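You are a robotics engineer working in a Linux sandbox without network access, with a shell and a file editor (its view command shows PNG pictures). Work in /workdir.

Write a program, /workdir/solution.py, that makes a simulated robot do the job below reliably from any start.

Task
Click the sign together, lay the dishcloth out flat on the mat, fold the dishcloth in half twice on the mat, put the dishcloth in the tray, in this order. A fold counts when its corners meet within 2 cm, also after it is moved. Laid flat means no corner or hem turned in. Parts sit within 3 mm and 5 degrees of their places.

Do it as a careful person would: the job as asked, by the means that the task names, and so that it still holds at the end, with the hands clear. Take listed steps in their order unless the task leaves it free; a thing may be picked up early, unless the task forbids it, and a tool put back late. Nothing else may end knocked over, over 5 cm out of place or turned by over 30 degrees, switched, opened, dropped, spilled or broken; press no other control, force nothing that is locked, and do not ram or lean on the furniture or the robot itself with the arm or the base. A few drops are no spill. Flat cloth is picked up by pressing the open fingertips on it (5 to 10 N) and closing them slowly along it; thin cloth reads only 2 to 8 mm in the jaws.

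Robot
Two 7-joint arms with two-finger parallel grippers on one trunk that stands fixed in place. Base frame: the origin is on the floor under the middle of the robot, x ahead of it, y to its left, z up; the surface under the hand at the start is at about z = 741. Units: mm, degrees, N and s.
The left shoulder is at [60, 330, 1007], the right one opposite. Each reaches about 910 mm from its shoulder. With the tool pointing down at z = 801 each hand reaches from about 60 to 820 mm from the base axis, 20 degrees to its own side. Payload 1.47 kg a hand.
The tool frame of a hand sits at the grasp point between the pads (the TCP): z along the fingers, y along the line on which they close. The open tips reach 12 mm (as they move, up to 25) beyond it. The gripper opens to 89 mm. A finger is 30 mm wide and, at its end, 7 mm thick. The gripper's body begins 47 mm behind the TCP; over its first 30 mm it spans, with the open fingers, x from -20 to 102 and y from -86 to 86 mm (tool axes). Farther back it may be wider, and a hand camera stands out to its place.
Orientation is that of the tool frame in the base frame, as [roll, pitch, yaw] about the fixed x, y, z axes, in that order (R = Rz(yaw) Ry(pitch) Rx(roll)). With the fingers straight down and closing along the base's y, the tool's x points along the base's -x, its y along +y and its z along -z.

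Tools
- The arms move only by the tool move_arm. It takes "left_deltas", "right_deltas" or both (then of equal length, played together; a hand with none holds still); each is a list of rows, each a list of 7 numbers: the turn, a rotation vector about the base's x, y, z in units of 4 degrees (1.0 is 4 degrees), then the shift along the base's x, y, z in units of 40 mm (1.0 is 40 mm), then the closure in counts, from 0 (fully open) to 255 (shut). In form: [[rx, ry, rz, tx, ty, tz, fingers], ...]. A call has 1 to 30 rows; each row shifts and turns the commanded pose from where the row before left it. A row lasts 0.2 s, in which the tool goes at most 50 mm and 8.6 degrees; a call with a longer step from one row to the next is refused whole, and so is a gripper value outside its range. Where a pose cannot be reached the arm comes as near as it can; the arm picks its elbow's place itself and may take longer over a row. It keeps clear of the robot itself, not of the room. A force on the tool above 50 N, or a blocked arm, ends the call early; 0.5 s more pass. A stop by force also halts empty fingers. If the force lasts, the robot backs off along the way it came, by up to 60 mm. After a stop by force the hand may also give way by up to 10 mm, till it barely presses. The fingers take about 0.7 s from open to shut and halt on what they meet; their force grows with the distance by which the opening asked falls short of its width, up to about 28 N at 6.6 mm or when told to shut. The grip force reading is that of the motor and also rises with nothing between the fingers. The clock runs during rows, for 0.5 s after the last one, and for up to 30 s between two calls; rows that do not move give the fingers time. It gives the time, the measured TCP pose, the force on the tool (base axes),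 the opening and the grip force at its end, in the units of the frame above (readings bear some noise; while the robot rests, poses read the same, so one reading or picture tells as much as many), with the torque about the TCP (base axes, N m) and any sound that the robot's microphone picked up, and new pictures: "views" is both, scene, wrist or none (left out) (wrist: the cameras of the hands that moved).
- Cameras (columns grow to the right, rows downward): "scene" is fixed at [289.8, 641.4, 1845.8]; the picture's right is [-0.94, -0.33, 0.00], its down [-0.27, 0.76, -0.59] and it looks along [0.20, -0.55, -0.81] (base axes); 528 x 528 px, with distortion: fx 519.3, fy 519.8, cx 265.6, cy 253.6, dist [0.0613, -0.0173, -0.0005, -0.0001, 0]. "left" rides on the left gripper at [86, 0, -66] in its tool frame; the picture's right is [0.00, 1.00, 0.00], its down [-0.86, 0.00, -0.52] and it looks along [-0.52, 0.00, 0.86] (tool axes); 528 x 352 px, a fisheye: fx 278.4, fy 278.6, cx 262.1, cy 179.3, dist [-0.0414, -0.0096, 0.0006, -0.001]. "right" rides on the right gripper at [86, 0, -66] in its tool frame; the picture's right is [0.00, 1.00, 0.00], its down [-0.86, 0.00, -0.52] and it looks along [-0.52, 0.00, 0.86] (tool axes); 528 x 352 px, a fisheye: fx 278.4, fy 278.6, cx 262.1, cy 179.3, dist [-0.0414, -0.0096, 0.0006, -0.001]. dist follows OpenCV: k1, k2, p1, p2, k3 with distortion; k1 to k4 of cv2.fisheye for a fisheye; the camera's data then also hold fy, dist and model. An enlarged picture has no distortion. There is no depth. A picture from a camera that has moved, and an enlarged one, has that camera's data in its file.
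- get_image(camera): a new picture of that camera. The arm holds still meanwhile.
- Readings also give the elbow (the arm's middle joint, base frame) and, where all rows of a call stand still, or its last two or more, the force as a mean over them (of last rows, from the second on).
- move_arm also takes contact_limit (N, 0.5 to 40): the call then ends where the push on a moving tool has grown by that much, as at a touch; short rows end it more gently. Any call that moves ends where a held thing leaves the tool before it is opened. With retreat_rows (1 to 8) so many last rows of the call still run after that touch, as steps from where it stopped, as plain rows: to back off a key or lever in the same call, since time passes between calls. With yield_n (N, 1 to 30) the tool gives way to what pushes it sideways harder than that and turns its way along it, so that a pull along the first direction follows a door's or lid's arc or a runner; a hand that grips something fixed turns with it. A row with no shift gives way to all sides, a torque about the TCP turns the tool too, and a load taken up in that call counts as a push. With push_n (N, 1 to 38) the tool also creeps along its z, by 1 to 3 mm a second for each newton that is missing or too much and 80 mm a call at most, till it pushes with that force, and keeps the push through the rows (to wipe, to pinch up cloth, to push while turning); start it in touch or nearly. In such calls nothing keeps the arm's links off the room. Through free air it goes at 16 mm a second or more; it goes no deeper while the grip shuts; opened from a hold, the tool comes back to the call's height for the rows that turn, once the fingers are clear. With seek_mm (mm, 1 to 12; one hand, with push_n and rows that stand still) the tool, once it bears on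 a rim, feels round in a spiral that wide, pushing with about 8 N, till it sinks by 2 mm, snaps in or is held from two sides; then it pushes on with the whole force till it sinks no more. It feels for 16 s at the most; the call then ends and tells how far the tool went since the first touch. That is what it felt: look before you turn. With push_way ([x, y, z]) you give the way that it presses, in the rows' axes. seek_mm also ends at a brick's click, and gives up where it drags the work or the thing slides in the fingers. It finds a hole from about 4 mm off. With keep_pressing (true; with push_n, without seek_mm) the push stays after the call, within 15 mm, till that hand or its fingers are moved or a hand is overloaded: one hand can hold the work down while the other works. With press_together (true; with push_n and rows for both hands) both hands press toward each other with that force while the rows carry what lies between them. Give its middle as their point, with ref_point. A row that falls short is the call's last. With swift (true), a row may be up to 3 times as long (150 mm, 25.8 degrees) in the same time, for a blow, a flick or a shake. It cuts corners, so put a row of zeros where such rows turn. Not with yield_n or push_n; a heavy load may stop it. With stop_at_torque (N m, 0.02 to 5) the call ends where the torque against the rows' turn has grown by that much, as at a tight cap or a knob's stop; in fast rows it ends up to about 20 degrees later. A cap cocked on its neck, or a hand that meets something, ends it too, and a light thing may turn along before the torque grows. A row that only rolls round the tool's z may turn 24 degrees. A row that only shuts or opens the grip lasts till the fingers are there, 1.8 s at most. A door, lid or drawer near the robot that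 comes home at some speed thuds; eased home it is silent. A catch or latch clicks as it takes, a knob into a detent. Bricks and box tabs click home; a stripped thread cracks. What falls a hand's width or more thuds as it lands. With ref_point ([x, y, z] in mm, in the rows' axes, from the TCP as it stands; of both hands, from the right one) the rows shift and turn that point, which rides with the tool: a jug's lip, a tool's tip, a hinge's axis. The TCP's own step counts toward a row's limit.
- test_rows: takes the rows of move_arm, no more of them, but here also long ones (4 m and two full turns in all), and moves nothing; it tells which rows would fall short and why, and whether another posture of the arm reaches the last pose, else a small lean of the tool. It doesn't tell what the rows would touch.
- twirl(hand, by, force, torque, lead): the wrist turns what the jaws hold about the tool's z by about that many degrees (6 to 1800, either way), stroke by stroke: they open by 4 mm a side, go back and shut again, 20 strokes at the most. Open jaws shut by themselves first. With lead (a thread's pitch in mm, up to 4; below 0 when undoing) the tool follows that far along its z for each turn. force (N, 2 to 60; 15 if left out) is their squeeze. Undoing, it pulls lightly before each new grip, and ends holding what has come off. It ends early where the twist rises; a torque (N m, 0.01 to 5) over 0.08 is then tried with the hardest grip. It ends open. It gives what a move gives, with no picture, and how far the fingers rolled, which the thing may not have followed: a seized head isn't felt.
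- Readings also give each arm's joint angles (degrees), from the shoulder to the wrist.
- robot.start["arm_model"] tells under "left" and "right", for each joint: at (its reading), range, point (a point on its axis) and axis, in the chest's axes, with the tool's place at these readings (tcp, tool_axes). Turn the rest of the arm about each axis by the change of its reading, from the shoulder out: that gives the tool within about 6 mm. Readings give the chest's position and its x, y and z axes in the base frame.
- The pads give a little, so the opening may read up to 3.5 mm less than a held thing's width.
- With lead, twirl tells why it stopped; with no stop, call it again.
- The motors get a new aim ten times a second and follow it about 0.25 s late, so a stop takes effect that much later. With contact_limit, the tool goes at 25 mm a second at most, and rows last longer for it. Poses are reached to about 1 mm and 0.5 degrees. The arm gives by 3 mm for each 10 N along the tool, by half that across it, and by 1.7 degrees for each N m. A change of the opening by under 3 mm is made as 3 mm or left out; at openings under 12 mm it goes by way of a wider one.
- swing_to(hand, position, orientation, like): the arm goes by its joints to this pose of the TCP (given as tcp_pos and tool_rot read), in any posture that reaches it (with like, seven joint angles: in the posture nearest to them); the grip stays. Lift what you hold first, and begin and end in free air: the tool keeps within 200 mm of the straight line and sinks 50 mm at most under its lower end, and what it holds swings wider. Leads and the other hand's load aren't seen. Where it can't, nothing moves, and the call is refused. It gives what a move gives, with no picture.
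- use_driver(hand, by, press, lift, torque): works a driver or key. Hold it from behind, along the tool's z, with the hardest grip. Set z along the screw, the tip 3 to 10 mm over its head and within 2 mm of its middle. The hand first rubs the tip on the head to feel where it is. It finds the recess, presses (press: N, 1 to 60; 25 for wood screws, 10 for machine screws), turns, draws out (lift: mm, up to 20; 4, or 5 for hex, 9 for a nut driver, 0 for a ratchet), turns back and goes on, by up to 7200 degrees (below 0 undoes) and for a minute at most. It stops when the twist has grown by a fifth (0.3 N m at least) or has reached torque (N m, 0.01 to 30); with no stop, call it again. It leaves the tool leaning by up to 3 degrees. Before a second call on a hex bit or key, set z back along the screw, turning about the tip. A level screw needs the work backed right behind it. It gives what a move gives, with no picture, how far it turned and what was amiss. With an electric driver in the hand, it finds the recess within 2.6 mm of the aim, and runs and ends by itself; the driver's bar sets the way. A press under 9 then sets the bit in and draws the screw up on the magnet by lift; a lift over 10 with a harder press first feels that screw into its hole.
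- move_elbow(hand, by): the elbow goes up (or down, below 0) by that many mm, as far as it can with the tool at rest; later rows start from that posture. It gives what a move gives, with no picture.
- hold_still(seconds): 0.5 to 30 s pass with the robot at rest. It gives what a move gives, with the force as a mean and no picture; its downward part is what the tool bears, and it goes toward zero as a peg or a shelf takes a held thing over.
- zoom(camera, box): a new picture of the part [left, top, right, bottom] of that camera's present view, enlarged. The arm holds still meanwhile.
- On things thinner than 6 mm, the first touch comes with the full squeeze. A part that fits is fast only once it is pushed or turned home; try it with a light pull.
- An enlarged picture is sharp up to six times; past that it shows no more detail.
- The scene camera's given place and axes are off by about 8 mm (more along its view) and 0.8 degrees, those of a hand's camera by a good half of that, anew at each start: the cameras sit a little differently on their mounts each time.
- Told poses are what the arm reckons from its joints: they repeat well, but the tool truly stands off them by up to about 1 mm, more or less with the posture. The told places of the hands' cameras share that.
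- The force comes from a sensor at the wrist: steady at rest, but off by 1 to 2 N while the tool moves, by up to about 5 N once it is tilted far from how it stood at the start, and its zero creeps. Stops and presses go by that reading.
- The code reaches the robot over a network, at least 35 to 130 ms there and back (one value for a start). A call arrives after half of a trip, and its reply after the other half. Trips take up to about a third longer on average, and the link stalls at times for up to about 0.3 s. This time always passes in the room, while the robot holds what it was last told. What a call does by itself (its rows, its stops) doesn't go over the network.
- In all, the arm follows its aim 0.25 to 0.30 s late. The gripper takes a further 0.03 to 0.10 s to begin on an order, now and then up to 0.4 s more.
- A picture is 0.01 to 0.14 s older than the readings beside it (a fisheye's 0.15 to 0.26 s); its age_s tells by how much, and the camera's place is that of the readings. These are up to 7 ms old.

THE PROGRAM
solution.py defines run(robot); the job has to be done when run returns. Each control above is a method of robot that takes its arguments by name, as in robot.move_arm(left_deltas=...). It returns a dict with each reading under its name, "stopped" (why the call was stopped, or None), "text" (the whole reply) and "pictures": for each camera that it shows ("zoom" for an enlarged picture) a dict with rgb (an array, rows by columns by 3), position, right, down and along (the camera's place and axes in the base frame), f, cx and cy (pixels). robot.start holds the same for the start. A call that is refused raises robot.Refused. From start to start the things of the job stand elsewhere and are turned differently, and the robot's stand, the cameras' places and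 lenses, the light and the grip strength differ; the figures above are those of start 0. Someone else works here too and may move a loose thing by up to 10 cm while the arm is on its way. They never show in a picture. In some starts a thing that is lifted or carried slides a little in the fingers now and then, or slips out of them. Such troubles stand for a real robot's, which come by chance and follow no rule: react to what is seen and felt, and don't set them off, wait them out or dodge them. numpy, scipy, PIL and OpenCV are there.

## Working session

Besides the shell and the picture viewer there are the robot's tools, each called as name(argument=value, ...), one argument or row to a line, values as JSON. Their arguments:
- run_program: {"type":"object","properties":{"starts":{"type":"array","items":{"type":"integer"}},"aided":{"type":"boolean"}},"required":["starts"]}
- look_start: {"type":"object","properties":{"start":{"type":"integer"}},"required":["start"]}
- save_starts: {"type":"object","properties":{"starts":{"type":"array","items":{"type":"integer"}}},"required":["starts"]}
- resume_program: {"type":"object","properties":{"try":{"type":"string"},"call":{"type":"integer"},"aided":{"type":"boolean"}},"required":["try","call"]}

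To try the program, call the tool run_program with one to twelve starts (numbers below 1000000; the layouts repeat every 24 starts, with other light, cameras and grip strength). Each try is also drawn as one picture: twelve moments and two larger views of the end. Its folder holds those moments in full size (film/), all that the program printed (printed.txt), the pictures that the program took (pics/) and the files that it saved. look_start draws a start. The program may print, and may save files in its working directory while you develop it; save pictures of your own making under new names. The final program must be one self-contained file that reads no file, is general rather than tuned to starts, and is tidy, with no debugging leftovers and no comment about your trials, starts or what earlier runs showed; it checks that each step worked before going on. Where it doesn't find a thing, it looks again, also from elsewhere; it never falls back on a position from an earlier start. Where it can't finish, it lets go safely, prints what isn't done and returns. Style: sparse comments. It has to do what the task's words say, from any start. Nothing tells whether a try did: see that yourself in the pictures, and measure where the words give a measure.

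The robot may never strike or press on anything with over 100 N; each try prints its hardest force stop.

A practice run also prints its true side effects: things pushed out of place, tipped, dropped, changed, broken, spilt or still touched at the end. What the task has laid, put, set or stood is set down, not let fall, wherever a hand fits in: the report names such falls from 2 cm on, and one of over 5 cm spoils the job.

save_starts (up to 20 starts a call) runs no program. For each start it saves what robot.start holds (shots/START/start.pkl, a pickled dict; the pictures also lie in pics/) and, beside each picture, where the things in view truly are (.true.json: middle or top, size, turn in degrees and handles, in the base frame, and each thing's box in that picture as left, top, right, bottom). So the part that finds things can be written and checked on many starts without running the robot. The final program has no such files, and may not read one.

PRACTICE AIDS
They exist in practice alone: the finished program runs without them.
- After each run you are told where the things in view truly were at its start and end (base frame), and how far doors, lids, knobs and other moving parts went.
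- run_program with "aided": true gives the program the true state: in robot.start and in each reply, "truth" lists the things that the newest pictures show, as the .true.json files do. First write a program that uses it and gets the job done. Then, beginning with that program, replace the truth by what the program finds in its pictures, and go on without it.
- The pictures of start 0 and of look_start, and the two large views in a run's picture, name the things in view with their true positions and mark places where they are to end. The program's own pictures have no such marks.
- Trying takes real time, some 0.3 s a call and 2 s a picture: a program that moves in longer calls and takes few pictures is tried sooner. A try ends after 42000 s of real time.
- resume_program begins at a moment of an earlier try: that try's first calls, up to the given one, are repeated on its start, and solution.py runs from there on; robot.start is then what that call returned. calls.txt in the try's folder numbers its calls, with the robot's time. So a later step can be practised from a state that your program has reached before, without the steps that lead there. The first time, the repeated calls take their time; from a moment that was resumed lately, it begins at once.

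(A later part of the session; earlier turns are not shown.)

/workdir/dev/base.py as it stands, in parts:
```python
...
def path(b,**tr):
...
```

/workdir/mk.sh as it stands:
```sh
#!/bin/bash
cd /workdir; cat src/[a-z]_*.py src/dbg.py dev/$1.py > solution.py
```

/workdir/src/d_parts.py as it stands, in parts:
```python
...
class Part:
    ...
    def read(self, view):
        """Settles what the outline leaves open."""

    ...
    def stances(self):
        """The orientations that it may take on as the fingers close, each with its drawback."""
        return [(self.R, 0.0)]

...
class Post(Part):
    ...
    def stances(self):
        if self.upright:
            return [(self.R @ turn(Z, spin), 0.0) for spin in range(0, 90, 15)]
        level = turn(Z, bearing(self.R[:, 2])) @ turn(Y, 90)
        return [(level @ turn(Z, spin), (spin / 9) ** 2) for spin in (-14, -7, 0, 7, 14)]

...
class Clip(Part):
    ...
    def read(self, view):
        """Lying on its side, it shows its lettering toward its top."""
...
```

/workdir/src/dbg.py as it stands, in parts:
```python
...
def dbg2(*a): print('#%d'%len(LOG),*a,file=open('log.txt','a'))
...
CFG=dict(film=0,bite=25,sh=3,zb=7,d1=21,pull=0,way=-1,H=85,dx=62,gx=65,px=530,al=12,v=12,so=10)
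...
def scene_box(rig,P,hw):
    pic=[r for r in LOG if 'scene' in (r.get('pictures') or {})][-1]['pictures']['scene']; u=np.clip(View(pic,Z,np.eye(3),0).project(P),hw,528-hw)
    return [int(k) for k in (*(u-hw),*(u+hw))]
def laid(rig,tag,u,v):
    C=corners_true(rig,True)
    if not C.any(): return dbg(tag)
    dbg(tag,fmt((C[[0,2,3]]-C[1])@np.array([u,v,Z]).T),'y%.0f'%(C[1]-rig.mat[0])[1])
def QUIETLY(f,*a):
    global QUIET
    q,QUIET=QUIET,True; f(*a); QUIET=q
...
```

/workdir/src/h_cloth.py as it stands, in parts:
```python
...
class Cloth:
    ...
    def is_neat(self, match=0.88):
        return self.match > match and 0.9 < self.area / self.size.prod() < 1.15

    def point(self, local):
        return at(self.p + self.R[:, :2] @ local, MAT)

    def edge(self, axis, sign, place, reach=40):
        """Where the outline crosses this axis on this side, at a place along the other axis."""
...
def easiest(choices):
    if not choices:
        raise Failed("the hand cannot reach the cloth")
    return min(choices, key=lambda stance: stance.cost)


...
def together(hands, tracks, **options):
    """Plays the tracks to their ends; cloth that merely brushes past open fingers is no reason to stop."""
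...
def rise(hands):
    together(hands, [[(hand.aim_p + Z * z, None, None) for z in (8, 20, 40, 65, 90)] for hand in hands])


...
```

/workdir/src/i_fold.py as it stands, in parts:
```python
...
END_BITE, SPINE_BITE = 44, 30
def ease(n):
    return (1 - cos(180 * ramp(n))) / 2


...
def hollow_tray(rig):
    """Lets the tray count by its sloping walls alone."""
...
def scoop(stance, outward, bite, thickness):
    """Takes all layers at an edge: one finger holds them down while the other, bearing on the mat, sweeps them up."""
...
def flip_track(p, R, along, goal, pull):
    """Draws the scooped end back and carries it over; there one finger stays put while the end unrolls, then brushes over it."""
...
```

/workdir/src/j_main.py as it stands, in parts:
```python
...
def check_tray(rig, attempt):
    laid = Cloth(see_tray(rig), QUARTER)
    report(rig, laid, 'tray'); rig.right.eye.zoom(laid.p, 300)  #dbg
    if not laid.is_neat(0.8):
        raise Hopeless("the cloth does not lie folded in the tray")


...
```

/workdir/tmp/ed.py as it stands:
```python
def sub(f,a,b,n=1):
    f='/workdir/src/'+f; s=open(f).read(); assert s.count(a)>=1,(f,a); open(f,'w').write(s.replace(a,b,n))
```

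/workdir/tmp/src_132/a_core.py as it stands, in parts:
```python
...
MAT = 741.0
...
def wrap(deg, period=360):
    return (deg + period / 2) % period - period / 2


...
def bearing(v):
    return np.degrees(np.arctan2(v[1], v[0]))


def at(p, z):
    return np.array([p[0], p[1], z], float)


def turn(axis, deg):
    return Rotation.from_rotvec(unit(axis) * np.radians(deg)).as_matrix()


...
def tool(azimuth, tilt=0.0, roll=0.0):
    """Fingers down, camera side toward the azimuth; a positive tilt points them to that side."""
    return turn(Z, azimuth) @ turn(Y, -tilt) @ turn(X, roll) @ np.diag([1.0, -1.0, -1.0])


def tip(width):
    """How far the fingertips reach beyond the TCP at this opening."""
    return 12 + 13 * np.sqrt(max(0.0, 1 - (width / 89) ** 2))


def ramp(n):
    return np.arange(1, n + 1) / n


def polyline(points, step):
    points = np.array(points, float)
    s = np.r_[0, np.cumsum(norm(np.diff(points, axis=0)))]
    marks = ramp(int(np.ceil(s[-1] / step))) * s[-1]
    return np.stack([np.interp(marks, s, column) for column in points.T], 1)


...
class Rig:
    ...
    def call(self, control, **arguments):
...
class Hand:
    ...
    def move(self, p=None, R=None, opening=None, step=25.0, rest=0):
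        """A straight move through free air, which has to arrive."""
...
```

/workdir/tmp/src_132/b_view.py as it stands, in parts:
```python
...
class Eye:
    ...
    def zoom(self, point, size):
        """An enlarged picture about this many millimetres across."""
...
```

```bash
cd /workdir; wc -l runs/134_start120/log.txt; cut -c1-170 runs/134_start120/log.txt | grep -v "^ *\[" | head -150
```

```text
87 runs/134_start120/log.txt
#23 tray sure 0.69 [ 542. -544.  740.] 9.5
#29 near cloth foot 131.0 False
#29  rec m3 foot True [0.88 0.88 0.88] [712.  -0. 756.]
#83 tray sure 0.76 [ 544. -540.  740.] 9.5
#89 near cloth card 54.0 False
#89  rec m6 card True [0.81 0.61 0.81] [690. 149. 778.]
#93 near cloth clip 12.0 True
#93  rec m9 clip True [1. 1. 1.] [688. 271. 755.]
#98 near cloth frame 200.0 False
#98  rec m12 frame True [0.99 0.99 0.99] [ 678. -318.  768.]
#102 near cloth post 200.0 False
#102  rec m20 post True [0.52 0.81 0.81 0.7  0.62 0.97 0.97 0.5 ] [ 685. -210.  748.]
#106 near cloth post 200.0 False
#106  rec m28 post True [0.56 0.74 1.   1.   0.8  0.71 0.7  0.53] [ 733. -142.  749.]
#106 PLAN post right True
#110   meas m28 post sup 0.96 [ 685.1 -209.4  748.5] d [-0.3  0.3  0.3] [-0.  -0.   0.1]
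#116 FAILED swing_to was refused: it found no way there; nothing moved < call _logged swing go click_in
#119 FAILED the right arm was stopped: stopped (right hand): the held thing left the tool; the commanded pose is now the measured one < swing go click_in mount build_sign
#119 FAILED the post slipped out of the fingers < still_held mount build_sign do_sign run
#121 PLAN post right True
#127   meas m29 post sup 0.96 [ 733.4 -141.2  749.6] d [0.3 1.1 0.2] [ 0.   0.  -0.2]
#132 FAILED the right hand did not arrive: stopped in row 3 (right hand): the held thing left the tool; the commanded pose is now the measured one < move pick mount build
#132 FAILED the post slipped out of the fingers < still_held mount build_sign do_sign run
#141 near cloth post 129.0 False
#141  rec m39 post True [0.47 0.66 0.99 0.99 0.77 0.67 0.67 0.38 0.19] [747.  84. 749.]
#141 PLAN post left False
#145   meas m39 post sup 0.95 [747.7  85.1 748.7] d [ 0.7  1.4 -0.5] [-0.  -0.  -0.3]
#163  rec m40 post False [] [ 743. -176.  776.]
#167 near cloth post 200.0 False
#167  rec m49 post True [0.41 0.49 0.64 1.   0.85 0.66 0.49 0.38 0.26] [ 800. -136.  749.]
#167 DRAG post right 10.442333127734862 [800,-136,749] [-121,-32,0] [[-15,93,34],[99,14,5],[0,34,-94]]
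#177  rec m49 post False [] [ 679. -169.  749.]
#180  rec m49 post False [] [ 679. -169.  749.]
#183  rec m49 post False [] [ 679. -169.  749.]
#187 near cloth post 200.0 False
#187  rec m58 post True [0.32 0.42 0.57 0.98 0.7  0.71 0.44 0.35 0.42] [ 494. -141.  749.]
#187 PLAN post right True
#191   meas m58 post sup 0.74 [ 492.5 -142.1  748.3] d [-1.2 -1.6 -0.9] [-0.   0.  -1.1]
#205   meas m59 post sup 0.70 [712.8  30.5 841.3] d [-1.9 -0.9  1.7] [-0.2  0.4  0. ]
#205   meas m61 post sup 0.53 [717.6  33.  841.7] d [ 2.1  1.  -1.8] [-0.5  0.9  0. ]
#205   meas m63 post sup 0.52 [711.4  29.5 841.6] d [-1.7 -1.1  5.5] [ 0.  0. -0.]
#205   meas m65 post sup 0.48 [713.   30.3 836.1] d [-1.7 -1.1  4.5] [-0.2  0.4  0. ]
#205   meas m67 post sup 0.52 [717.8  33.1 841.7] d [2.3 1.1 6.3] [-0.2  0.4  0. ]
#205   meas m69 post sup 0.42 [714.5  31.4 830.7] d [1.4 0.8 2.6] [-0.2  0.3 -0. ]
#205   meas m71 post sup 0.57 [714.4  30.9 824.3] d [-0.3 -0.6  0.6] [ 0.3 -0.6  0. ]
#205   meas m73 post sup 0.19 [715.6  32.  827.4] d [0. 0. 0.] [0. 0. 0.]
#205   meas m75 post sup 0.19 [713.2  30.6 820.1] d [0. 0. 0.] [0. 0. 0.]
#207   meas m77 foot sup 0.44 [713.3  -0.7 752.3] d [-1.6  0.2 -0.2] [ 0.   0.  -0.3]
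#207 FAILED the foot has been moved < sight_in click_in mount build_sign do_sign
#215 near cloth foot 130.0 False
#215  rec m82 foot True [0.86 0.86 0.86] [714.  -1. 752.]
#224   meas m82 post sup 0.67 [713.8  30.9 839.6] d [ 0.3  0.1 -0.2] [0. 0. 0.]
#224   meas m84 post sup 0.56 [717.9  32.8 839.8] d [ 3.7  1.7 -3.4] [-1.1  2.   0. ]
#224   meas m86 post sup 0.52 [712.4  29.7 839.6] d [ 0.1 -0.4  3. ] [ 0.2 -0.2 -0. ]
#224   meas m88 post sup 0.52 [713.7  30.9 834.6] d [0.2 0.2 2.9] [0. 0. 0.]
#224   meas m90 post sup 0.55 [717.9  32.9 839.8] d [3.7 1.7 4.6] [-1.1  2.   0. ]
#224   meas m92 post sup 0.43 [714.4  31.4 829.6] d [2.1 1.3 1.1] [-1.3  2.4 -0. ]
#224   meas m94 post sup 0.32 [713.5  30.8 823.8] d [0. 0. 0.] [0. 0. 0.]
#224   meas m96 post sup 0.38 [711.9  29.7 824.2] d [-2.3 -1.4 -3. ] [-1.5  2.6 -0. ]
#224   meas m98 post sup 0.29 [712.3  30.1 820.6] d [0. 0. 0.] [0. 0. 0.]
#226   meas m100 foot sup 0.45 [713.6  -0.9 751.6] d [ 0.1 -0.2 -0.5] [ 0.   0.  -0.1]
#228 FAILED the right hand did not arrive: out of reach < move home_in click_in mount build_sign
#236  rec m102 foot False [] [714.  -1. 752.]
#239  rec m102 foot False [] [714.  -1. 752.]
#242  rec m102 foot False [] [714.  -1. 752.]
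#242 FAILED the foot was not found < mount build_sign do_sign run <module>
#245  rec m102 foot False [] [714.  -1. 752.]
#248  rec m102 foot False [] [714.  -1. 752.]
#251  rec m102 foot False [] [714.  -1. 752.]
#251 FAILED the foot was not found < mount build_sign do_sign run <module>
#254  rec m102 foot False [] [714.  -1. 752.]
#257  rec m102 foot False [] [714.  -1. 752.]
#260  rec m102 foot False [] [714.  -1. 752.]
#260 FAILED the foot was not found < mount build_sign do_sign run <module>
#263  rec m102 foot False [] [714.  -1. 752.]
#266  rec m102 foot False [] [714.  -1. 752.]
#269  rec m102 foot False [] [714.  -1. 752.]
#269 FAILED the foot was not found < mount build_sign do_sign run <module>
#272  rec m102 foot False [] [714.  -1. 752.]
#275  rec m102 foot False [] [714.  -1. 752.]
#278  rec m102 foot False [] [714.  -1. 752.]
#278 FAILED the foot was not found < mount build_sign do_sign run <module>
#281  rec m102 foot False [] [714.  -1. 752.]
#284  rec m102 foot False [] [714.  -1. 752.]
#287  rec m102 foot False [] [714.  -1. 752.]
#287 FAILED the foot was not found < mount build_sign do_sign run <module>
#292 FAILED the right hand did not arrive: out of reach < move set_down put_aside withdraw run
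```

```bash
cd /workdir; sed -n 222,242p runs/134_start120/calls.txt | cut -c1-420; ls runs/134_start120 | head -20; ls runs/134_start120/film; cat ov.sh pk.sh
```

```text
222 353.1 s hold_still
223 353.1 s zoom
224 353.3 s zoom
225 354.2 s zoom
226 354.3 s zoom
227 356.2 s move_arm
228 357.7 s move_arm
229 360.3 s move_arm
230 362.1 s swing_to
231 363.8 s swing_to
232 364.9 s swing_to
233 368.0 s swing_to
234 369.0 s swing_to
235 370.4 s hold_still
236 370.5 s get_image
237 373.4 s swing_to
238 374.8 s hold_still
239 374.9 s get_image
240 379.5 s swing_to
241 380.9 s hold_still
242 381.0 s get_image
calls.txt
film
film.png
log.txt
m000.jpg
m001.jpg
m002.jpg
m003.jpg
m004.jpg
m005.jpg
m006.jpg
m007.jpg
m008.jpg
m009.jpg
m010.jpg
m011.jpg
m012.jpg
m013.jpg
m014.jpg
m015.jpg
00_0s.png
01_27s.png
02_58s.png
03_83s.png
04_108s.png
05_141s.png
06_178s.png
07_211s.png
08_266s.png
09_329s.png
10_388s.png
11_467s.png
#!/bin/bash
# ov.sh cols W run:idx ...
cd /workdir; rm -f tmp/a.png; python3 - "$@" <<'Q'
import sys,cv2,numpy as np
exec(open('tmp/lib.py').read().split('def save')[1].split('def closeups')[0].join(['def save','']))
save('a.png',[cv2.imread('runs/%s/m%03d.jpg'%(a.split(':')[0],int(a.split(':')[1])))[...,::-1] for a in sys.argv[3:]],int(sys.argv[1]),int(sys.argv[2]))
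Q
#!/bin/bash
# pk.sh cols glob... : last matching picture(s) of each run
cd /workdir; rm -f tmp/a.png; python3 - "$@" <<'P'
import sys,glob,cv2,numpy as np
exec(open('tmp/lib.py').read().split('def save')[1].split('def closeups')[0].join(['def save','']))
cols,W,sl,pat=int(sys.argv[1]),int(sys.argv[2]),sys.argv[3],sys.argv[4]; ims=[]
for d in sys.argv[5:]:
    for f in eval('sorted(glob.glob(d+"/pics/"+pat))[%s]'%sl):
        im=np.uint8(255*(cv2.imread(f)[...,::-1]/255)**.8).copy(); cv2.putText(im,d.split('start')[-1]+' '+f.split('/')[-1][:-4],(5,22),0,.7,(255,0,255),2); ims.append(im)
save('a.png',ims,cols,W)
P
```

```bash
cd /workdir; ./ov.sh 3 480 134_start120:58 134_start120:59 134_start120:60 134_start120:82 134_start120:83 134_start120:101
```

```text
(no output)
```

View /workdir/tmp/a.png

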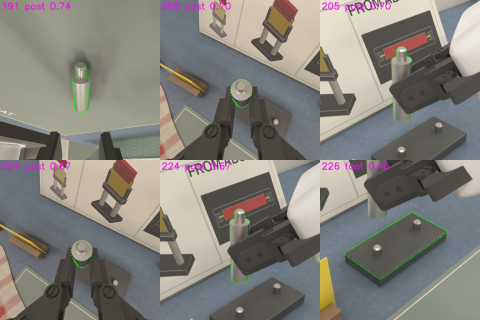

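View /workdir/runs/134_start120/film.png

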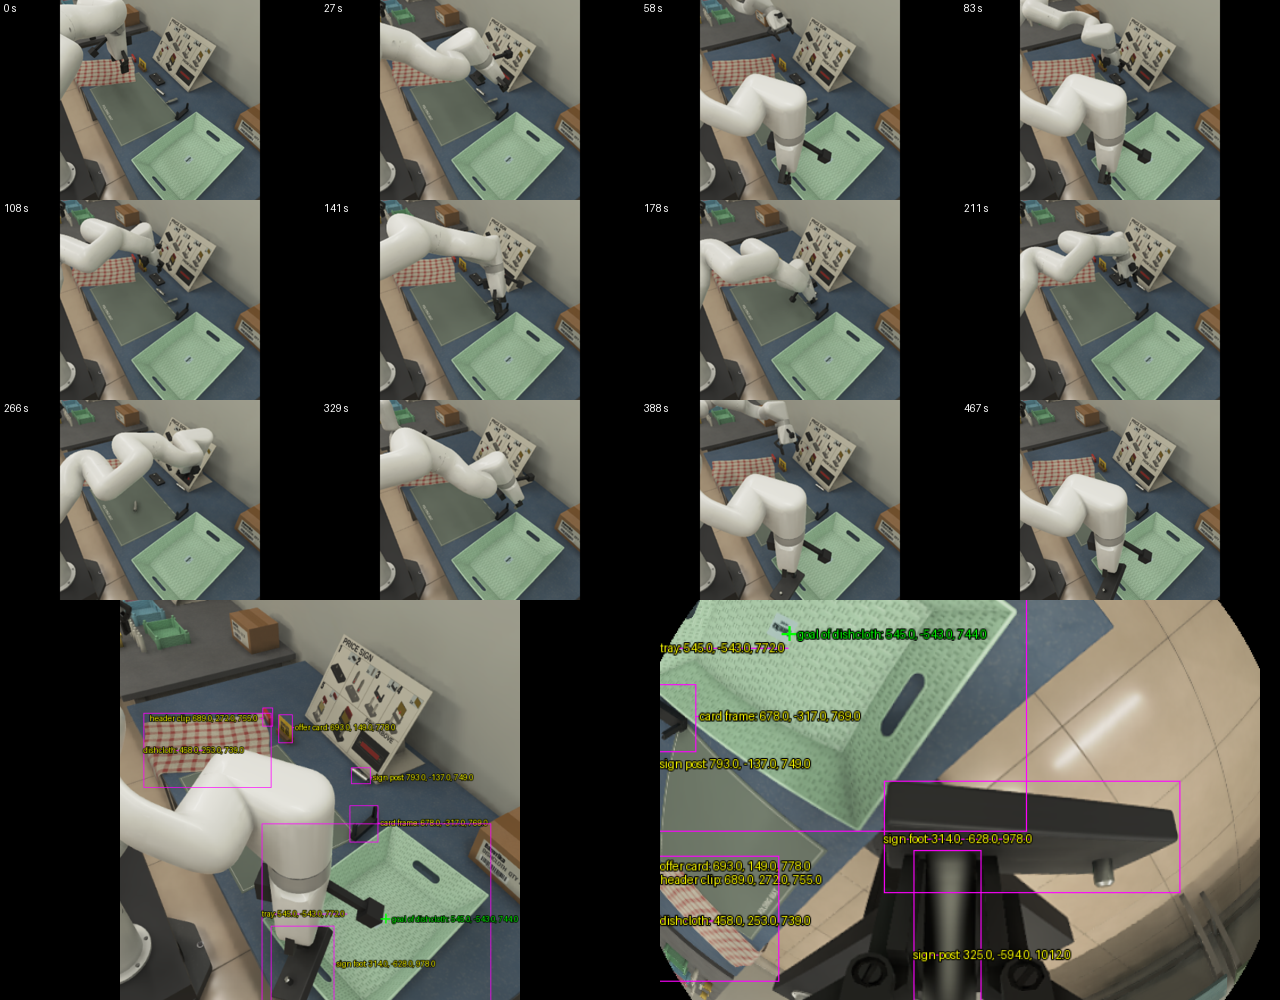

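```bash
cd /workdir; ./ov.sh 2 1200 134_start120:58 134_start120:83 134_start120:82 134_start120:101
```

```text
(no output)
```

View /workdir/tmp/a.png

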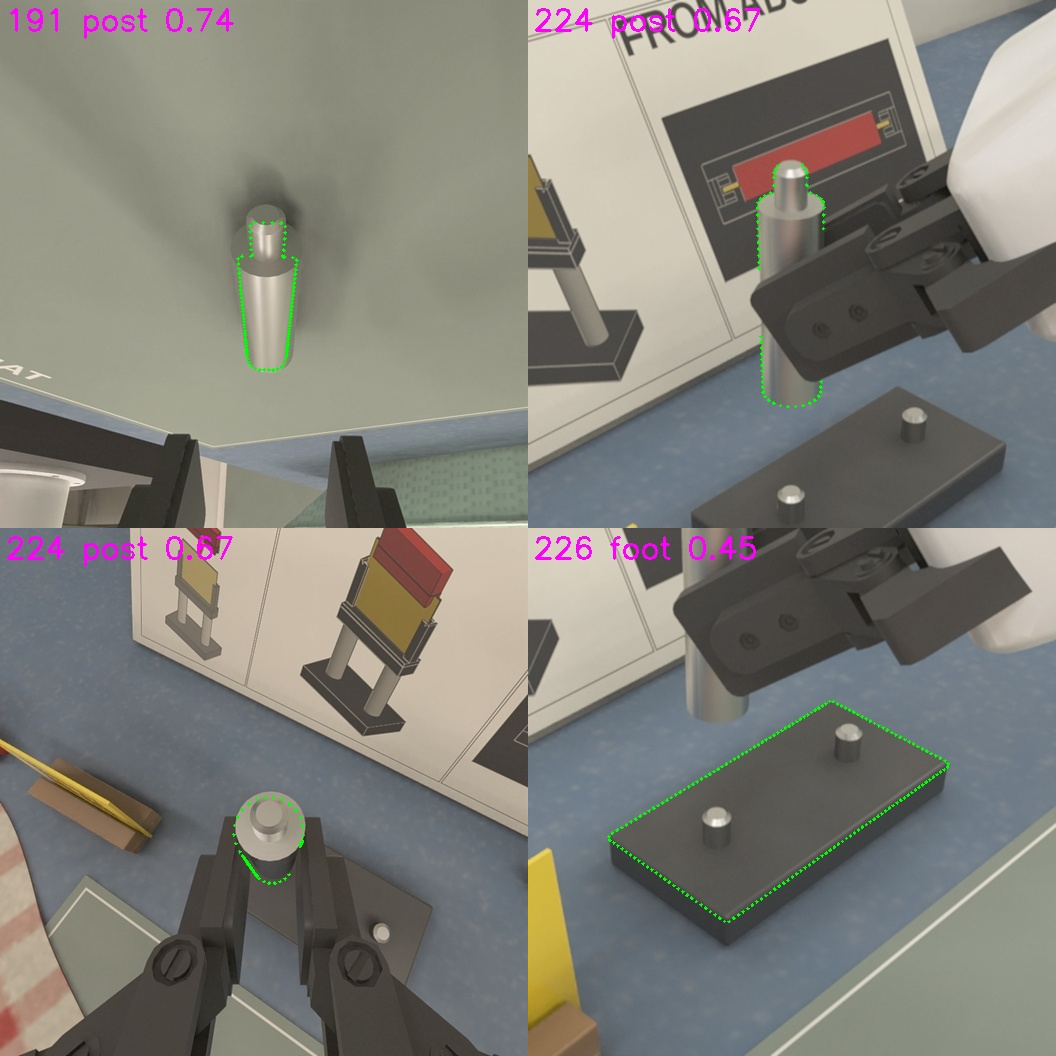

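```bash
cd /workdir; cp solution.py tmp/sol_prev.py; cat > solution.py <<'E'
def run(robot):
    print(robot.start['text'])
    r=robot.get_image(camera='left'); r2=robot.get_image(camera='right')
    for q in (r,r2):
        for t in q.get('truth') or []:
            if 'sign' in t['name']: print({k:v for k,v in t.items() if k!='box'})
E
```

```text
(no output)
```

resume_program(
  try="134_start120",
  call=227,
  aided=true,
)

```text
start 120: the program ran to its end; ended at 355 s after 2 calls; force stops 0; side effects: none; picture: runs/138_start120/film.png
truly, at the start (base frame, mm): card frame middle [678.0, -317.0, 769.0], turned -164.0 degrees; offer card middle [693.0, 149.0, 778.0], turned -87.0 degrees; header clip middle [689.0, 272.0, 755.0], turned 82.0 degrees; sign post middle [685.0, -209.0, 749.0], turned 176.0 degrees; sign post middle [670.0, -111.0, 749.0], turned 98.0 degrees; dishcloth middle [458.0, 253.0, 739.0], its own corners [[316.0, 462.0, 741.0], [273.0, 199.0, 674.0], [592.0, 52.0, 742.0], [691.0, 315.0, 741.0]], 100% lying open; mat top [490.0, -100.0, 741.0], turned -90.0 degrees; show tray top [545.0, -543.0, 744.0], turned -80.0 degrees; card block middle [691.0, 149.0, 750.0], turned -87.0 degrees
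truly, at the end (base frame, mm): card frame middle [678.0, -317.0, 769.0], turned -164.0 degrees; offer card middle [693.0, 149.0, 778.0], turned -87.0 degrees; header clip middle [689.0, 272.0, 755.0], turned 82.0 degrees; sign post middle [756.0, 117.0, 749.0], turned 176.0 degrees; sign post middle [652.0, -148.0, 750.0], turned 171.0 degrees; dishcloth middle [458.0, 253.0, 739.0], its own corners [[316.0, 462.0, 741.0], [273.0, 199.0, 674.0], [592.0, 52.0, 742.0], [691.0, 315.0, 741.0]], 100% lying open; mat top [490.0, -100.0, 741.0], turned -90.0 degrees; show tray top [545.0, -543.0, 744.0], turned -80.0 degrees; sign foot middle [715.0, 0.0, 752.0], turned -90.0 degrees; card block middle [691.0, 149.0, 750.0], turned -87.0 degrees; leaflet middle [909.0, 17.0, 873.0], turned -90.0 degrees
time: 354.7
left_tcp_pos: [547.6, 194.5, 893.9]
left_tool_rot: [179.7, -78.1, -44.2]
left_ft_force: [-0.9, -1.2, -0.1]
left_mean force: [-0.84, -1.33, -0.02]
left_wrist_torque: [0.02, -0.04, 0.19]
left_gripper_width: 88.4
left_finger_force: 0.0
left_joint angles: [-7.4, 37.0, -1.2, 140.6, -53.4, -77.3, 2.5]
left_elbow: [276.0, 358.9, 1208.8]
right_tcp_pos: [697.3, 21.4, 811.3]
right_tool_rot: [180.0, -55.5, 29.9]
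right_ft_force: [0.9, 0.4, 1.1]
right_mean force: [0.56, 0.29, 0.97]
right_wrist_torque: [-0.12, 0.18, 0.0]
right_gripper_width: 0.0
right_finger_force: 22.7
right_joint angles: [26.4, 49.4, 2.7, 103.6, -0.5, -28.5, -2.2]
right_elbow: [288.8, -214.0, 1157.9]
right joints allow a turn about the tool's z of: [320.0, -320.0]
chest position: [0.0, -0.1, 1007.0]
chest axes: [[1.0, 0.0, 0.0], [0.0, 1.0, 0.0], [0.0, 0.0, 1.0]]
{'name': 'sign post', 'centre': [756.0, 117.0, 749.0], 'size': [18.0, 18.0, 71.0], 'yaw': 176.0, 'tilt': 90, 'foot_top_z': [736.0, 762.0]}
{'name': 'sign post', 'centre': [652.0, -148.0, 750.0], 'size': [18.0, 18.0, 71.0], 'yaw': 171.0, 'tilt': 90, 'foot_top_z': [737.0, 762.0]}
{'name': 'sign foot', 'centre': [715.0, 0.0, 752.0], 'size': [110.0, 55.0, 25.0], 'yaw': -90.0, 'tilt': 0, 'foot_top_z': [740.0, 765.0]}
{'name': 'sign post', 'centre': [756.0, 117.0, 749.0], 'size': [18.0, 18.0, 71.0], 'yaw': 176.0, 'tilt': 90, 'foot_top_z': [736.0, 762.0]}
{'name': 'sign post', 'centre': [652.0, -148.0, 750.0], 'size': [18.0, 18.0, 71.0], 'yaw': 171.0, 'tilt': 90, 'foot_top_z': [737.0, 762.0]}
{'name': 'sign foot', 'centre': [715.0, 0.0, 752.0], 'size': [110.0, 55.0, 25.0], 'yaw': -90.0, 'tilt': 0, 'foot_top_z': [740.0, 765.0]}
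```

```bash
cd /workdir; cp tmp/sol_prev.py solution.py; cat dev/e69.py; cat tmp/coll.py; cat tmp/design.py; for r in 135 136 137; do python tmp/coll.py $r; done | cut -c1-260
```

```text
def run(robot):
    global QUIET; c=CFG; QUIET=True
    rig=recall(robot); keep(rig); rig.left_to_do=collections.defaultdict(int,{"putting the cloth in the tray":0})
    line=[l for l in open('/workdir/dev/cfgs.txt') if l.startswith(('%d '%rig.layout,'* '))][0].split(' ',1)[1].strip(); dbg2('CFG',line)
    c.update(eval('dict(%s)'%line))
    try: do_cloth(rig)
    except (Failed,Hopeless) as why: print('FAILED',why); peek(rig,'end')
import sys,glob,re,numpy as np
def load(pat):
    for d in sorted(glob.glob('/workdir/runs/%s_start*'%pat)):
        try: L=[l.split(' ',1)[1].strip() for l in open(d+'/log.txt')]
        except OSError: continue
        o=dict(run=d.split('/')[-1].replace('_start',':'),cfg={},sc=[])
        for l in L:
            w=l.split()
            if not w: continue
            if w[0]=='CFG': o['cfg']=eval('dict(%s)'%l[4:])
            if w[0]=='scoop': o['sc'].append((float(w[1]),float(w[2])))
            if w[0]=='top': o['pull']=w[1]
            if w[0] in('s','a','b','c','open','down','brushed','again') and len(w)==3 and w[2][0]=='y': o[w[0]]=np.array(eval(w[1])); o[w[0]+'y']=int(w[2][1:])
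            if w[0] in('quarter','tray') and 'SPREAD' in l: o[w[0]]=np.array(eval(w[-3])); o[w[0]+'S']=int(w[-1]); o[w[0]+'yaw']=int(w[4]); o[w[0]+'m']=w[1]
            if w[0]=='quarter' and len(w)==2: o['qy']=eval(w[1])[1][1]
            if w[0]=='strip' and 'B-T' in l: o['strip']=w[-2]+w[-1]
        yield o
f=lambda a:str(np.array(a).tolist()).replace(' ','')
if __name__=='__main__':
  for o in load(sys.argv[1]):
    g=lambda k:f(o[k][2]) if k in o else '-'
    print(o['run'],','.join('%s%s'%kv for kv in o['cfg'].items()),o.get('strip',''),'p'+o.get('pull','-'),'sc',' '.join('%.0f/%.0f'%s for s in o['sc']),'B',g('brushed'),'| Q',f(o['quarter']) if 'quarter' in o else '-',o.get('quarterS'),'dy',o.get('qy',0)-o.get('openy',0),'|',g('s'),g('b'),'| T',f(o['tray']) if 'tray' in o else '-',o.get('trayS'),o.get('traym',''))
import sys,random
starts=eval(sys.argv[1]); F=eval('dict(%s)'%sys.argv[2]); n=len(starts); import numpy as np
best=None
for _ in range(3000):
    cols={k:random.sample((list(v)*n)[:n],n) for k,v in F.items()}
    var=[c for c in cols.values() if len(set(c))>1]
    C=np.abs(np.corrcoef(var)-np.eye(len(var))).max() if len(var)>1 else 0
    if best is None or C<best[0]: best=C,cols
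open('/workdir/dev/cfgs.txt','w').write(''.join('%d %s\n'%(72+s%24,','.join('%s=%s'%(k,v[i]) for k,v in best[1].items())) for i,s in enumerate(starts)))
135:72 bite22,b20 [8,-7][4,-10] p0 sc 8/7 7/4 B [8,-5,10] | Q [[8,-6,-1],[3,-5,2],[9,-5,10]] 14 dy 3 | [6,-9,10] - | T [[1,-2,-7],[-1,-9,-14],[-1,-8,-11]] 17 m0.91
135:74 bite18,b242 [0,-5][5,-6] p62 sc 6/6 3/2 2/2 B [16,5,11] | Q [[0,-5,-2],[11,9,0],[8,6,8]] 18 dy 19 | [-7,-12,8] - | T [[-2,-3,-9],[6,-1,5],[-38,-16,-31]] 59 m0.85
135:75 bite26,b20 [-1,-4][5,-7] p25 sc 7/6 6/4 B [13,9,8] | Q [[0,-5,-1],[7,7,1],[13,9,9]] 22 dy 11 | [13,10,7] - | T [[-3,-5,-8],[11,5,3],[13,7,7]] 26 m0.89
135:76 bite18,b20 [-2,-1][5,-7] p0 sc 7/6 7/5 B [7,14,7] | Q [[-2,-1,-1],[0,-1,2],[10,10,11]] 20 dy 2 | [0,-1,10] - | T [[-4,-1,-3],[-1,-7,-8],[-7,-6,-5]] 11 m0.95
135:77 bite22,b242 [-2,-5][6,-8] p0 sc 7/6 6/3 B [7,-6,9] | Q [[-2,-7,-1],[5,-4,3],[6,-5,8]] 12 dy 25 | [7,-5,7] - | T [[-2,-3,-6],[7,-3,-4],[-4,-5,-8]] 12 m0.92
135:78 bite22,b242 [-1,-5][4,-7] p0 sc 11/10 7/3 B [27,-35,43] | Q [[0,-5,-1],[5,6,1],[8,-1,16]] 19 dy 108 | [9,-7,15] - | T [[-2,-3,-6],[14,-1,3],[6,-6,-5]] 18 m0.91
135:79 bite18,b20 [-3,-3][4,-7] p26 sc 8/7 6/2 B [11,1,15] | Q [[-2,-2,-1],[7,8,1],[11,2,15]] 21 dy 0 | [6,-7,15] - | T [[-4,-3,-4],[7,1,5],[-13,-15,-8]] 29 m0.87
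135:80 bite18,b242 [2,-7][6,-6] p0 sc 8/6 7/4 B [11,-9,12] | Q [[2,-7,-1],[6,-4,2],[10,2,9]] 15 dy 3 | [6,-4,9] - | T [[-3,-2,-6],[-2,-9,-12],[-10,-8,-12]] 18 m0.92
135:82 bite22,b20 [-2,-5][4,-7] p0 sc 6/6 7/6 B [7,6,10] | Q [[-1,-5,-1],[4,4,2],[6,6,11]] 18 dy 1 | [3,-1,11] - | T [[-4,-1,-3],[9,1,1],[3,-4,1]] 14 m0.88
135:86 bite26,b242 [1,-6][5,-6] p0 sc 8/6 6/5 B [10,2,7] | Q [[1,-6,-2],[6,-3,1],[8,5,6]] 16 dy 8 | [4,-1,5] - | T [[0,-1,-5],[3,-9,-10],[1,-5,-4]] 14 m0.90
135:90 bite26,b242 [-1,-4][5,-7] p0 sc 8/6 4/4 B [8,3,12] | Q [[-1,-4,-1],[3,3,1],[8,4,10]] 16 dy 113 | [7,3,11] - | T [[0,1,-2],[4,-1,1],[0,-1,1]] 5 m0.88
135:91 bite26,b20 [-2,-3][6,-9] p47 sc 6/6 7/5 B [15,7,10] | Q [[-1,-4,-1],[9,6,1],[16,8,12]] 25 dy 21 | [15,9,11] - | T [[-4,-3,-5],[8,1,2],[5,1,3]] 14 m0.89
136:72 bite26.5,z212,zb8.5 [1,-4][7,-5] p0 sc 8/4 14/13 B [13,-5,12] | Q [[0,-4,-2],[4,3,1],[11,14,7]] 23 dy 0 | [8,9,7] - | T [[1,-4,-6],[2,-3,0],[-2,-2,6]] 12 m0.89
136:74 bite24,z212,zb7 [-1,-5][5,-6] p61 sc 6/6 8/6 B [2,9,9] | Q [[0,-6,-1],[-4,2,2],[-1,11,7]] 19 dy 6 | [-6,5,8] - | T [[-1,-3,-6],[-5,0,4],[-9,1,6]] 15 m0.88
136:75 bite24,z29.5,zb8.5 [-2,-3][6,-8] p26 sc 8/6 10/7 B [1,16,3] | Q [[-2,-3,-1],[-5,5,1],[0,12,6]] 17 dy 2 | [-13,-2,6] - | T [[-3,-3,-6],[-6,4,9],[-26,-5,-2]] 27 m0.92
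136:76 bite24,z29.5,zb7 [-2,-2][4,-8] p5 sc 8/6 6/4 B [2,17,4] | Q [[-3,-2,-1],[-4,2,1],[4,14,8]] 20 dy 0 | [-3,2,9] - | T [[-3,0,-2],[-2,-4,-4],[-3,-1,1]] 6 m0.96
136:78 bite26.5,z212,zb7 [0,-5][5,-7] p0 sc 6/6 12/6 B [2,2,14] | Q [[1,-5,-1],[-8,10,0],[-7,76,-2]] 81 dy 25 | [-7,75,-2] - | T [[-1,-5,-2],[-11,5,0],[-18,40,40]] 64 m0.89
136:79 bite26.5,z29.5,zb8.5 [-1,-2][4,-4] p26 sc 8/4 6/4 B [18,21,9] | Q [[-1,-1,-1],[7,35,-1],[14,40,2]] 44 dy 0 | [13,41,3] - | T [[-2,-4,-4],[-6,11,24],[-6,9,27]] 34 m0.93
136:83 bite26.5,z212,zb8.5 [0,-3][6,-6] p0 sc 6/6 7/6 B [-5,6,10] | Q [[1,-3,-1],[-19,24,-2],[-4,82,-2]] 85 dy 12 | [-5,82,-2] - | T [[-2,-4,-1],[-13,18,-1],[4,41,53]] 71 m0.90
136:87 bite24,z29.5,zb8.5 [0,-7][4,-7] p0 sc 6/6 6/4 B [2,0,5] | Q [[0,-9,-1],[0,3,2],[3,6,9]] 19 dy 113 | [3,5,9] - | T [[-6,-5,-10],[-26,-15,-25],[-25,-12,-18]] 39 m0.89
136:89 bite26.5,z29.5,zb7 [-1,-2][4,-7] p0 sc 8/7 5/5 B [2,4,10] | Q [[-1,-2,-1],[-3,4,2],[0,5,9]] 12 dy 34 | [-1,2,9] - | T [[-2,-1,-3],[-5,-4,-5],[-7,-3,-1]] 8 m0.88
136:90 bite24,z212,zb8.5 [-3,-5][4,-7] p0 sc 8/6 4/3 B [3,4,9] | Q [[-1,-5,0],[-2,0,2],[2,1,11]] 13 dy 25 | [1,-3,11] - | T [[-3,-1,-5],[1,-6,-7],[-3,-5,-5]] 9 m0.91
136:91 bite26.5,z29.5,zb7 [-2,-5][4,-9] p46 sc 6/6 5/4 B [-3,-1,12] | Q [[-2,-5,-1],[-7,-1,0],[-4,2,9]] 12 dy 46 | [-6,0,9] - | T [[-3,-1,-4],[-16,-9,-13],[-16,-5,-8]] 22 m0.90
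136:94 bite24,z212,zb7 [-2,-6][5,-8] p0 sc 8/6 7/6 B [5,10,3] | Q [[-1,-6,-1],[0,-3,2],[6,6,8]] 17 dy 2 | [3,0,9] - | T [[-2,-2,-7],[-11,-10,-13],[-13,-6,-8]] 20 m0.91
137:72 film1,bite23 [2,-3][5,-4] p0 sc 8/6 6/4 B [13,-5,13] | Q [[1,-3,-2],[8,3,1],[14,-5,13]] 20 dy 1 | [13,-5,12] - | T [[-1,0,-5],[4,-1,-1],[-13,-10,-10]] 21 m0.91
137:75 film1,bite27 [-1,-5][5,-7] p24 sc 7/6 6/4 B [6,15,3] | Q [[0,-4,-1],[-2,4,2],[7,13,7]] 20 dy 4 | [5,7,7] - | T [[-3,-4,-7],[0,0,2],[0,0,6]] 14 m0.88
137:76 film1,bite27 [-2,-1][4,-7] p2 sc 7/7 6/5 B [10,16,5] | Q [[-2,-1,-1],[3,2,1],[10,10,8]] 19 dy 2 | [5,3,8] - | T [[-2,0,-2],[-3,-10,-9],[-1,-7,-3]] 14 m0.96
137:82 film1,bite23 [0,-5][4,-7] p0 sc 6/6 4/4 B [6,11,3] | Q [[1,-5,-2],[3,2,0],[8,9,7]] 18 dy 2 | [5,3,8] - | T [[-2,-2,-4],[8,-1,0],[5,-2,1]] 11 m0.90
137:90 film1,bite27 [-3,-3][3,-8] p0 sc 8/6 8/6 B [8,1,12] | Q [[-2,-3,-1],[4,2,9],[8,1,12]] 17 dy 32 | [6,-2,14] - | T [[-5,-5,-9],[-7,-9,-9],[-14,-12,-14]] 23 m0.93
137:94 film1,bite23 [-2,-5][3,-7] p0 sc 8/6 8/6 B [11,-6,10] | Q [[0,-6,-1],[8,-3,2],[12,-6,10]] 16 dy 1 | [10,-6,10] - | T [[-2,-4,-8],[9,-3,-5],[3,-8,-7]] 12 m0.85
```

```bash
cd /workdir
cat > dev/e72.py <<'E'
CFG.update(mir=1,sense=1,lean=0,zr=16,brush=0,bite=44,so=0,sh=0,hang=205,d1=21)
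def fold_across(rig, strip):
    along, ends = -strip.R[:, 0], []
    for end in (1, -1):
        across = strip.edge(1, 1, end * 165) - 70
        ends.append(strip.point((strip.edge(0, end, across, 25), across)))
    p = ends[0] + along * (END_BITE / 2 - 4) + Z * (tip(END_BITE + 8) + 2)
    goal = ends[1] - strip.R[:, 1] * CFG['sh']
    with hollow_tray(rig):
        tracks = [flip_track(p, tool(bearing(along) + spin), along, goal, 0) for spin in (90, -90)]
        stance = easiest([stance for hand in rig.hands for stance in stances(hand, tracks, END_BITE + 8, marks=16)])
    dbg2('fold hand',stance.hand.side,stance.cost)
    scoop(stance, -along, END_BITE, 2.2)
    rows = [(p, R, w) for (p, R), w in zip(stance.track[1:], [None] * 36 + [12, 20, 30, 40, 50, 60] + [70] * 20)]
    for phase in (rows[8:22], rows[22:36], rows[36:44], rows[44:]):
        together([stance.hand], [phase])
        QUIETLY(laid, rig, {36: 'top 0', 8: 'open'}.get(len(phase), 'brushed'), np.cross(Z, along), along)
    rise([stance.hand])
    return ends[1] - along * 100

def carries(tray, p, outward):
    hang=CFG['hang']
    for way, spin, wind in itertools.product((tray.R[:, 0], -tray.R[:, 0]), (90, -90), (0,)):
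        R, axis = tool(bearing(outward) + spin), np.cross(Z, way)
        twist = wrap(bearing(way * CFG['sense']) - bearing(outward))
        goal = at(tray.centre, 744) + way * (100 - CFG['bite'])
        up = [at(p, MAT) - outward * d + Z * z for d, z in polyline([(0, 30), (25, 90), (60, hang), (60, hang + 85)], 16)]
        top = goal - way * 175 + Z * (hang + 80)
        over = [(up[-1] + (top - up[-1]) * t, t) for t in (*ease(20), 1, 1, 1)]
        lay = polyline([(-175, hang + 80), (-165, hang - 20), (-110, hang - 75), (0, CFG['zr'])], 13)
        track = [(q + Z * tip(0), R) for q in up] + [(q + Z * tip(0), turn(Z, twist * t) @ R) for q, t in over]
        for i, (d, z) in enumerate(lay):
            now = turn(axis, CFG['lean'] * np.clip(1 - (len(lay) - 1 - i) / 12, 0, 1)) @ turn(Z, twist) @ R
            track.append((goal + way * d + Z * z - now[:, 2] * tip(0), now))
        end = track[-1][0]
        if CFG['lean']:
            back = now[:, 1] * np.sign(now[2, 1])
            rel = [end + back * (w - 6) / 2 for w in (12, 20, 30, 40, 50, 60, 70, 70)]
            leave = [rel[-1] + way * 35 * t + Z * 60 * t * t for t in ramp(8)]
        else:
            rel = [end + way * w / 2 for w in (12, 20, 30, 40, 50, 60, 70, 70)]
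            leave = [rel[-1] + way * d + Z * z for d, z in zip((8, 16, 24, 32, 38, 42, 44, 44), (0, 0, 0, 0, 4, 15, 30, 50))]
        yield [(p, R)] + track + [(q, now) for q in rel + leave]

def put_away(rig, quarter, bite):
    hand, outward = rig.right, -quarter.R[:, 0]
    p = quarter.point((quarter.edge(0, -1, CFG['so'], 25), CFG['so'])) - outward * (bite / 2 - 4) + Z * (tip(bite + 8) + 2)
    with hollow_tray(rig) as tray:
        tracks = list(carries(tray, p - outward * (bite / 2 + 7) + Z * 30, outward))
        stance = easiest(stances(hand, [[(p, track[0][1]), *track] for track in tracks], bite + 8, marks=24))
    scoop(stance, outward, bite, 3.4)
    rows = [(p, R, None) for p, R in stance.track[2:]]
    u, v = np.cross(outward, Z), -outward
    laid(rig, 's', u, v); hand.eye.zoom(hand.p+hand.R[:,2]*15,160)
    together([hand], [rows[:30]])
    laid(rig, 'a', u, v); rig.call('zoom',camera='scene',box=scene_box(rig,hand.p-Z*90,80))
    together([hand], [rows[30:-16]])
    laid(rig, 'b', u, v); hand.eye.zoom(hand.p+hand.R[:,2]*15,200)
    together([hand], [[(p, R, w) for (p, R, _), w in zip(rows[-16:-8], (12, 20, 30, 40, 50, 60, 70, 70))]])
    laid(rig, 'c', u, v); hand.eye.zoom(hand.p+hand.R[:,2]*15,200)
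    together([hand], [rows[-8:]])
    rise([hand])
    hand.move(at(tray.centre, 960), tool(bearing(hand.aim_R[:, 0])))
E
cat dev/e69.py >> dev/e72.py
python - <<'E'
import sys; sys.path.insert(0,'/workdir/tmp')
import os; os.chdir('/workdir/tmp')
from ed import sub
sub('j_main.py',"""    if not laid.is_neat(0.8):""","""    if laid.match < 0.7:""")
E
grep -n "laid.match" src/j_main.py; cat tmp/ed.py
cat > dev/cfgs.txt <<'E'
72 sense=1,bite=44,lean=0
75 sense=1,bite=30,lean=36,zr=24
76 sense=1,bite=44,lean=36,zr=24
82 sense=-1,bite=44,lean=0
90 sense=-1,bite=30,lean=0
94 sense=-1,bite=44,lean=36,zr=24
E
./mk.sh e72; python -c "import ast;ast.parse(open('/workdir/solution.py').read())"
```

```text
48:    if laid.match < 0.7:
def sub(f,a,b,n=1):
    f='/workdir/src/'+f; s=open(f).read(); assert s.count(a)>=1,(f,a); open(f,'w').write(s.replace(a,b,n))
```

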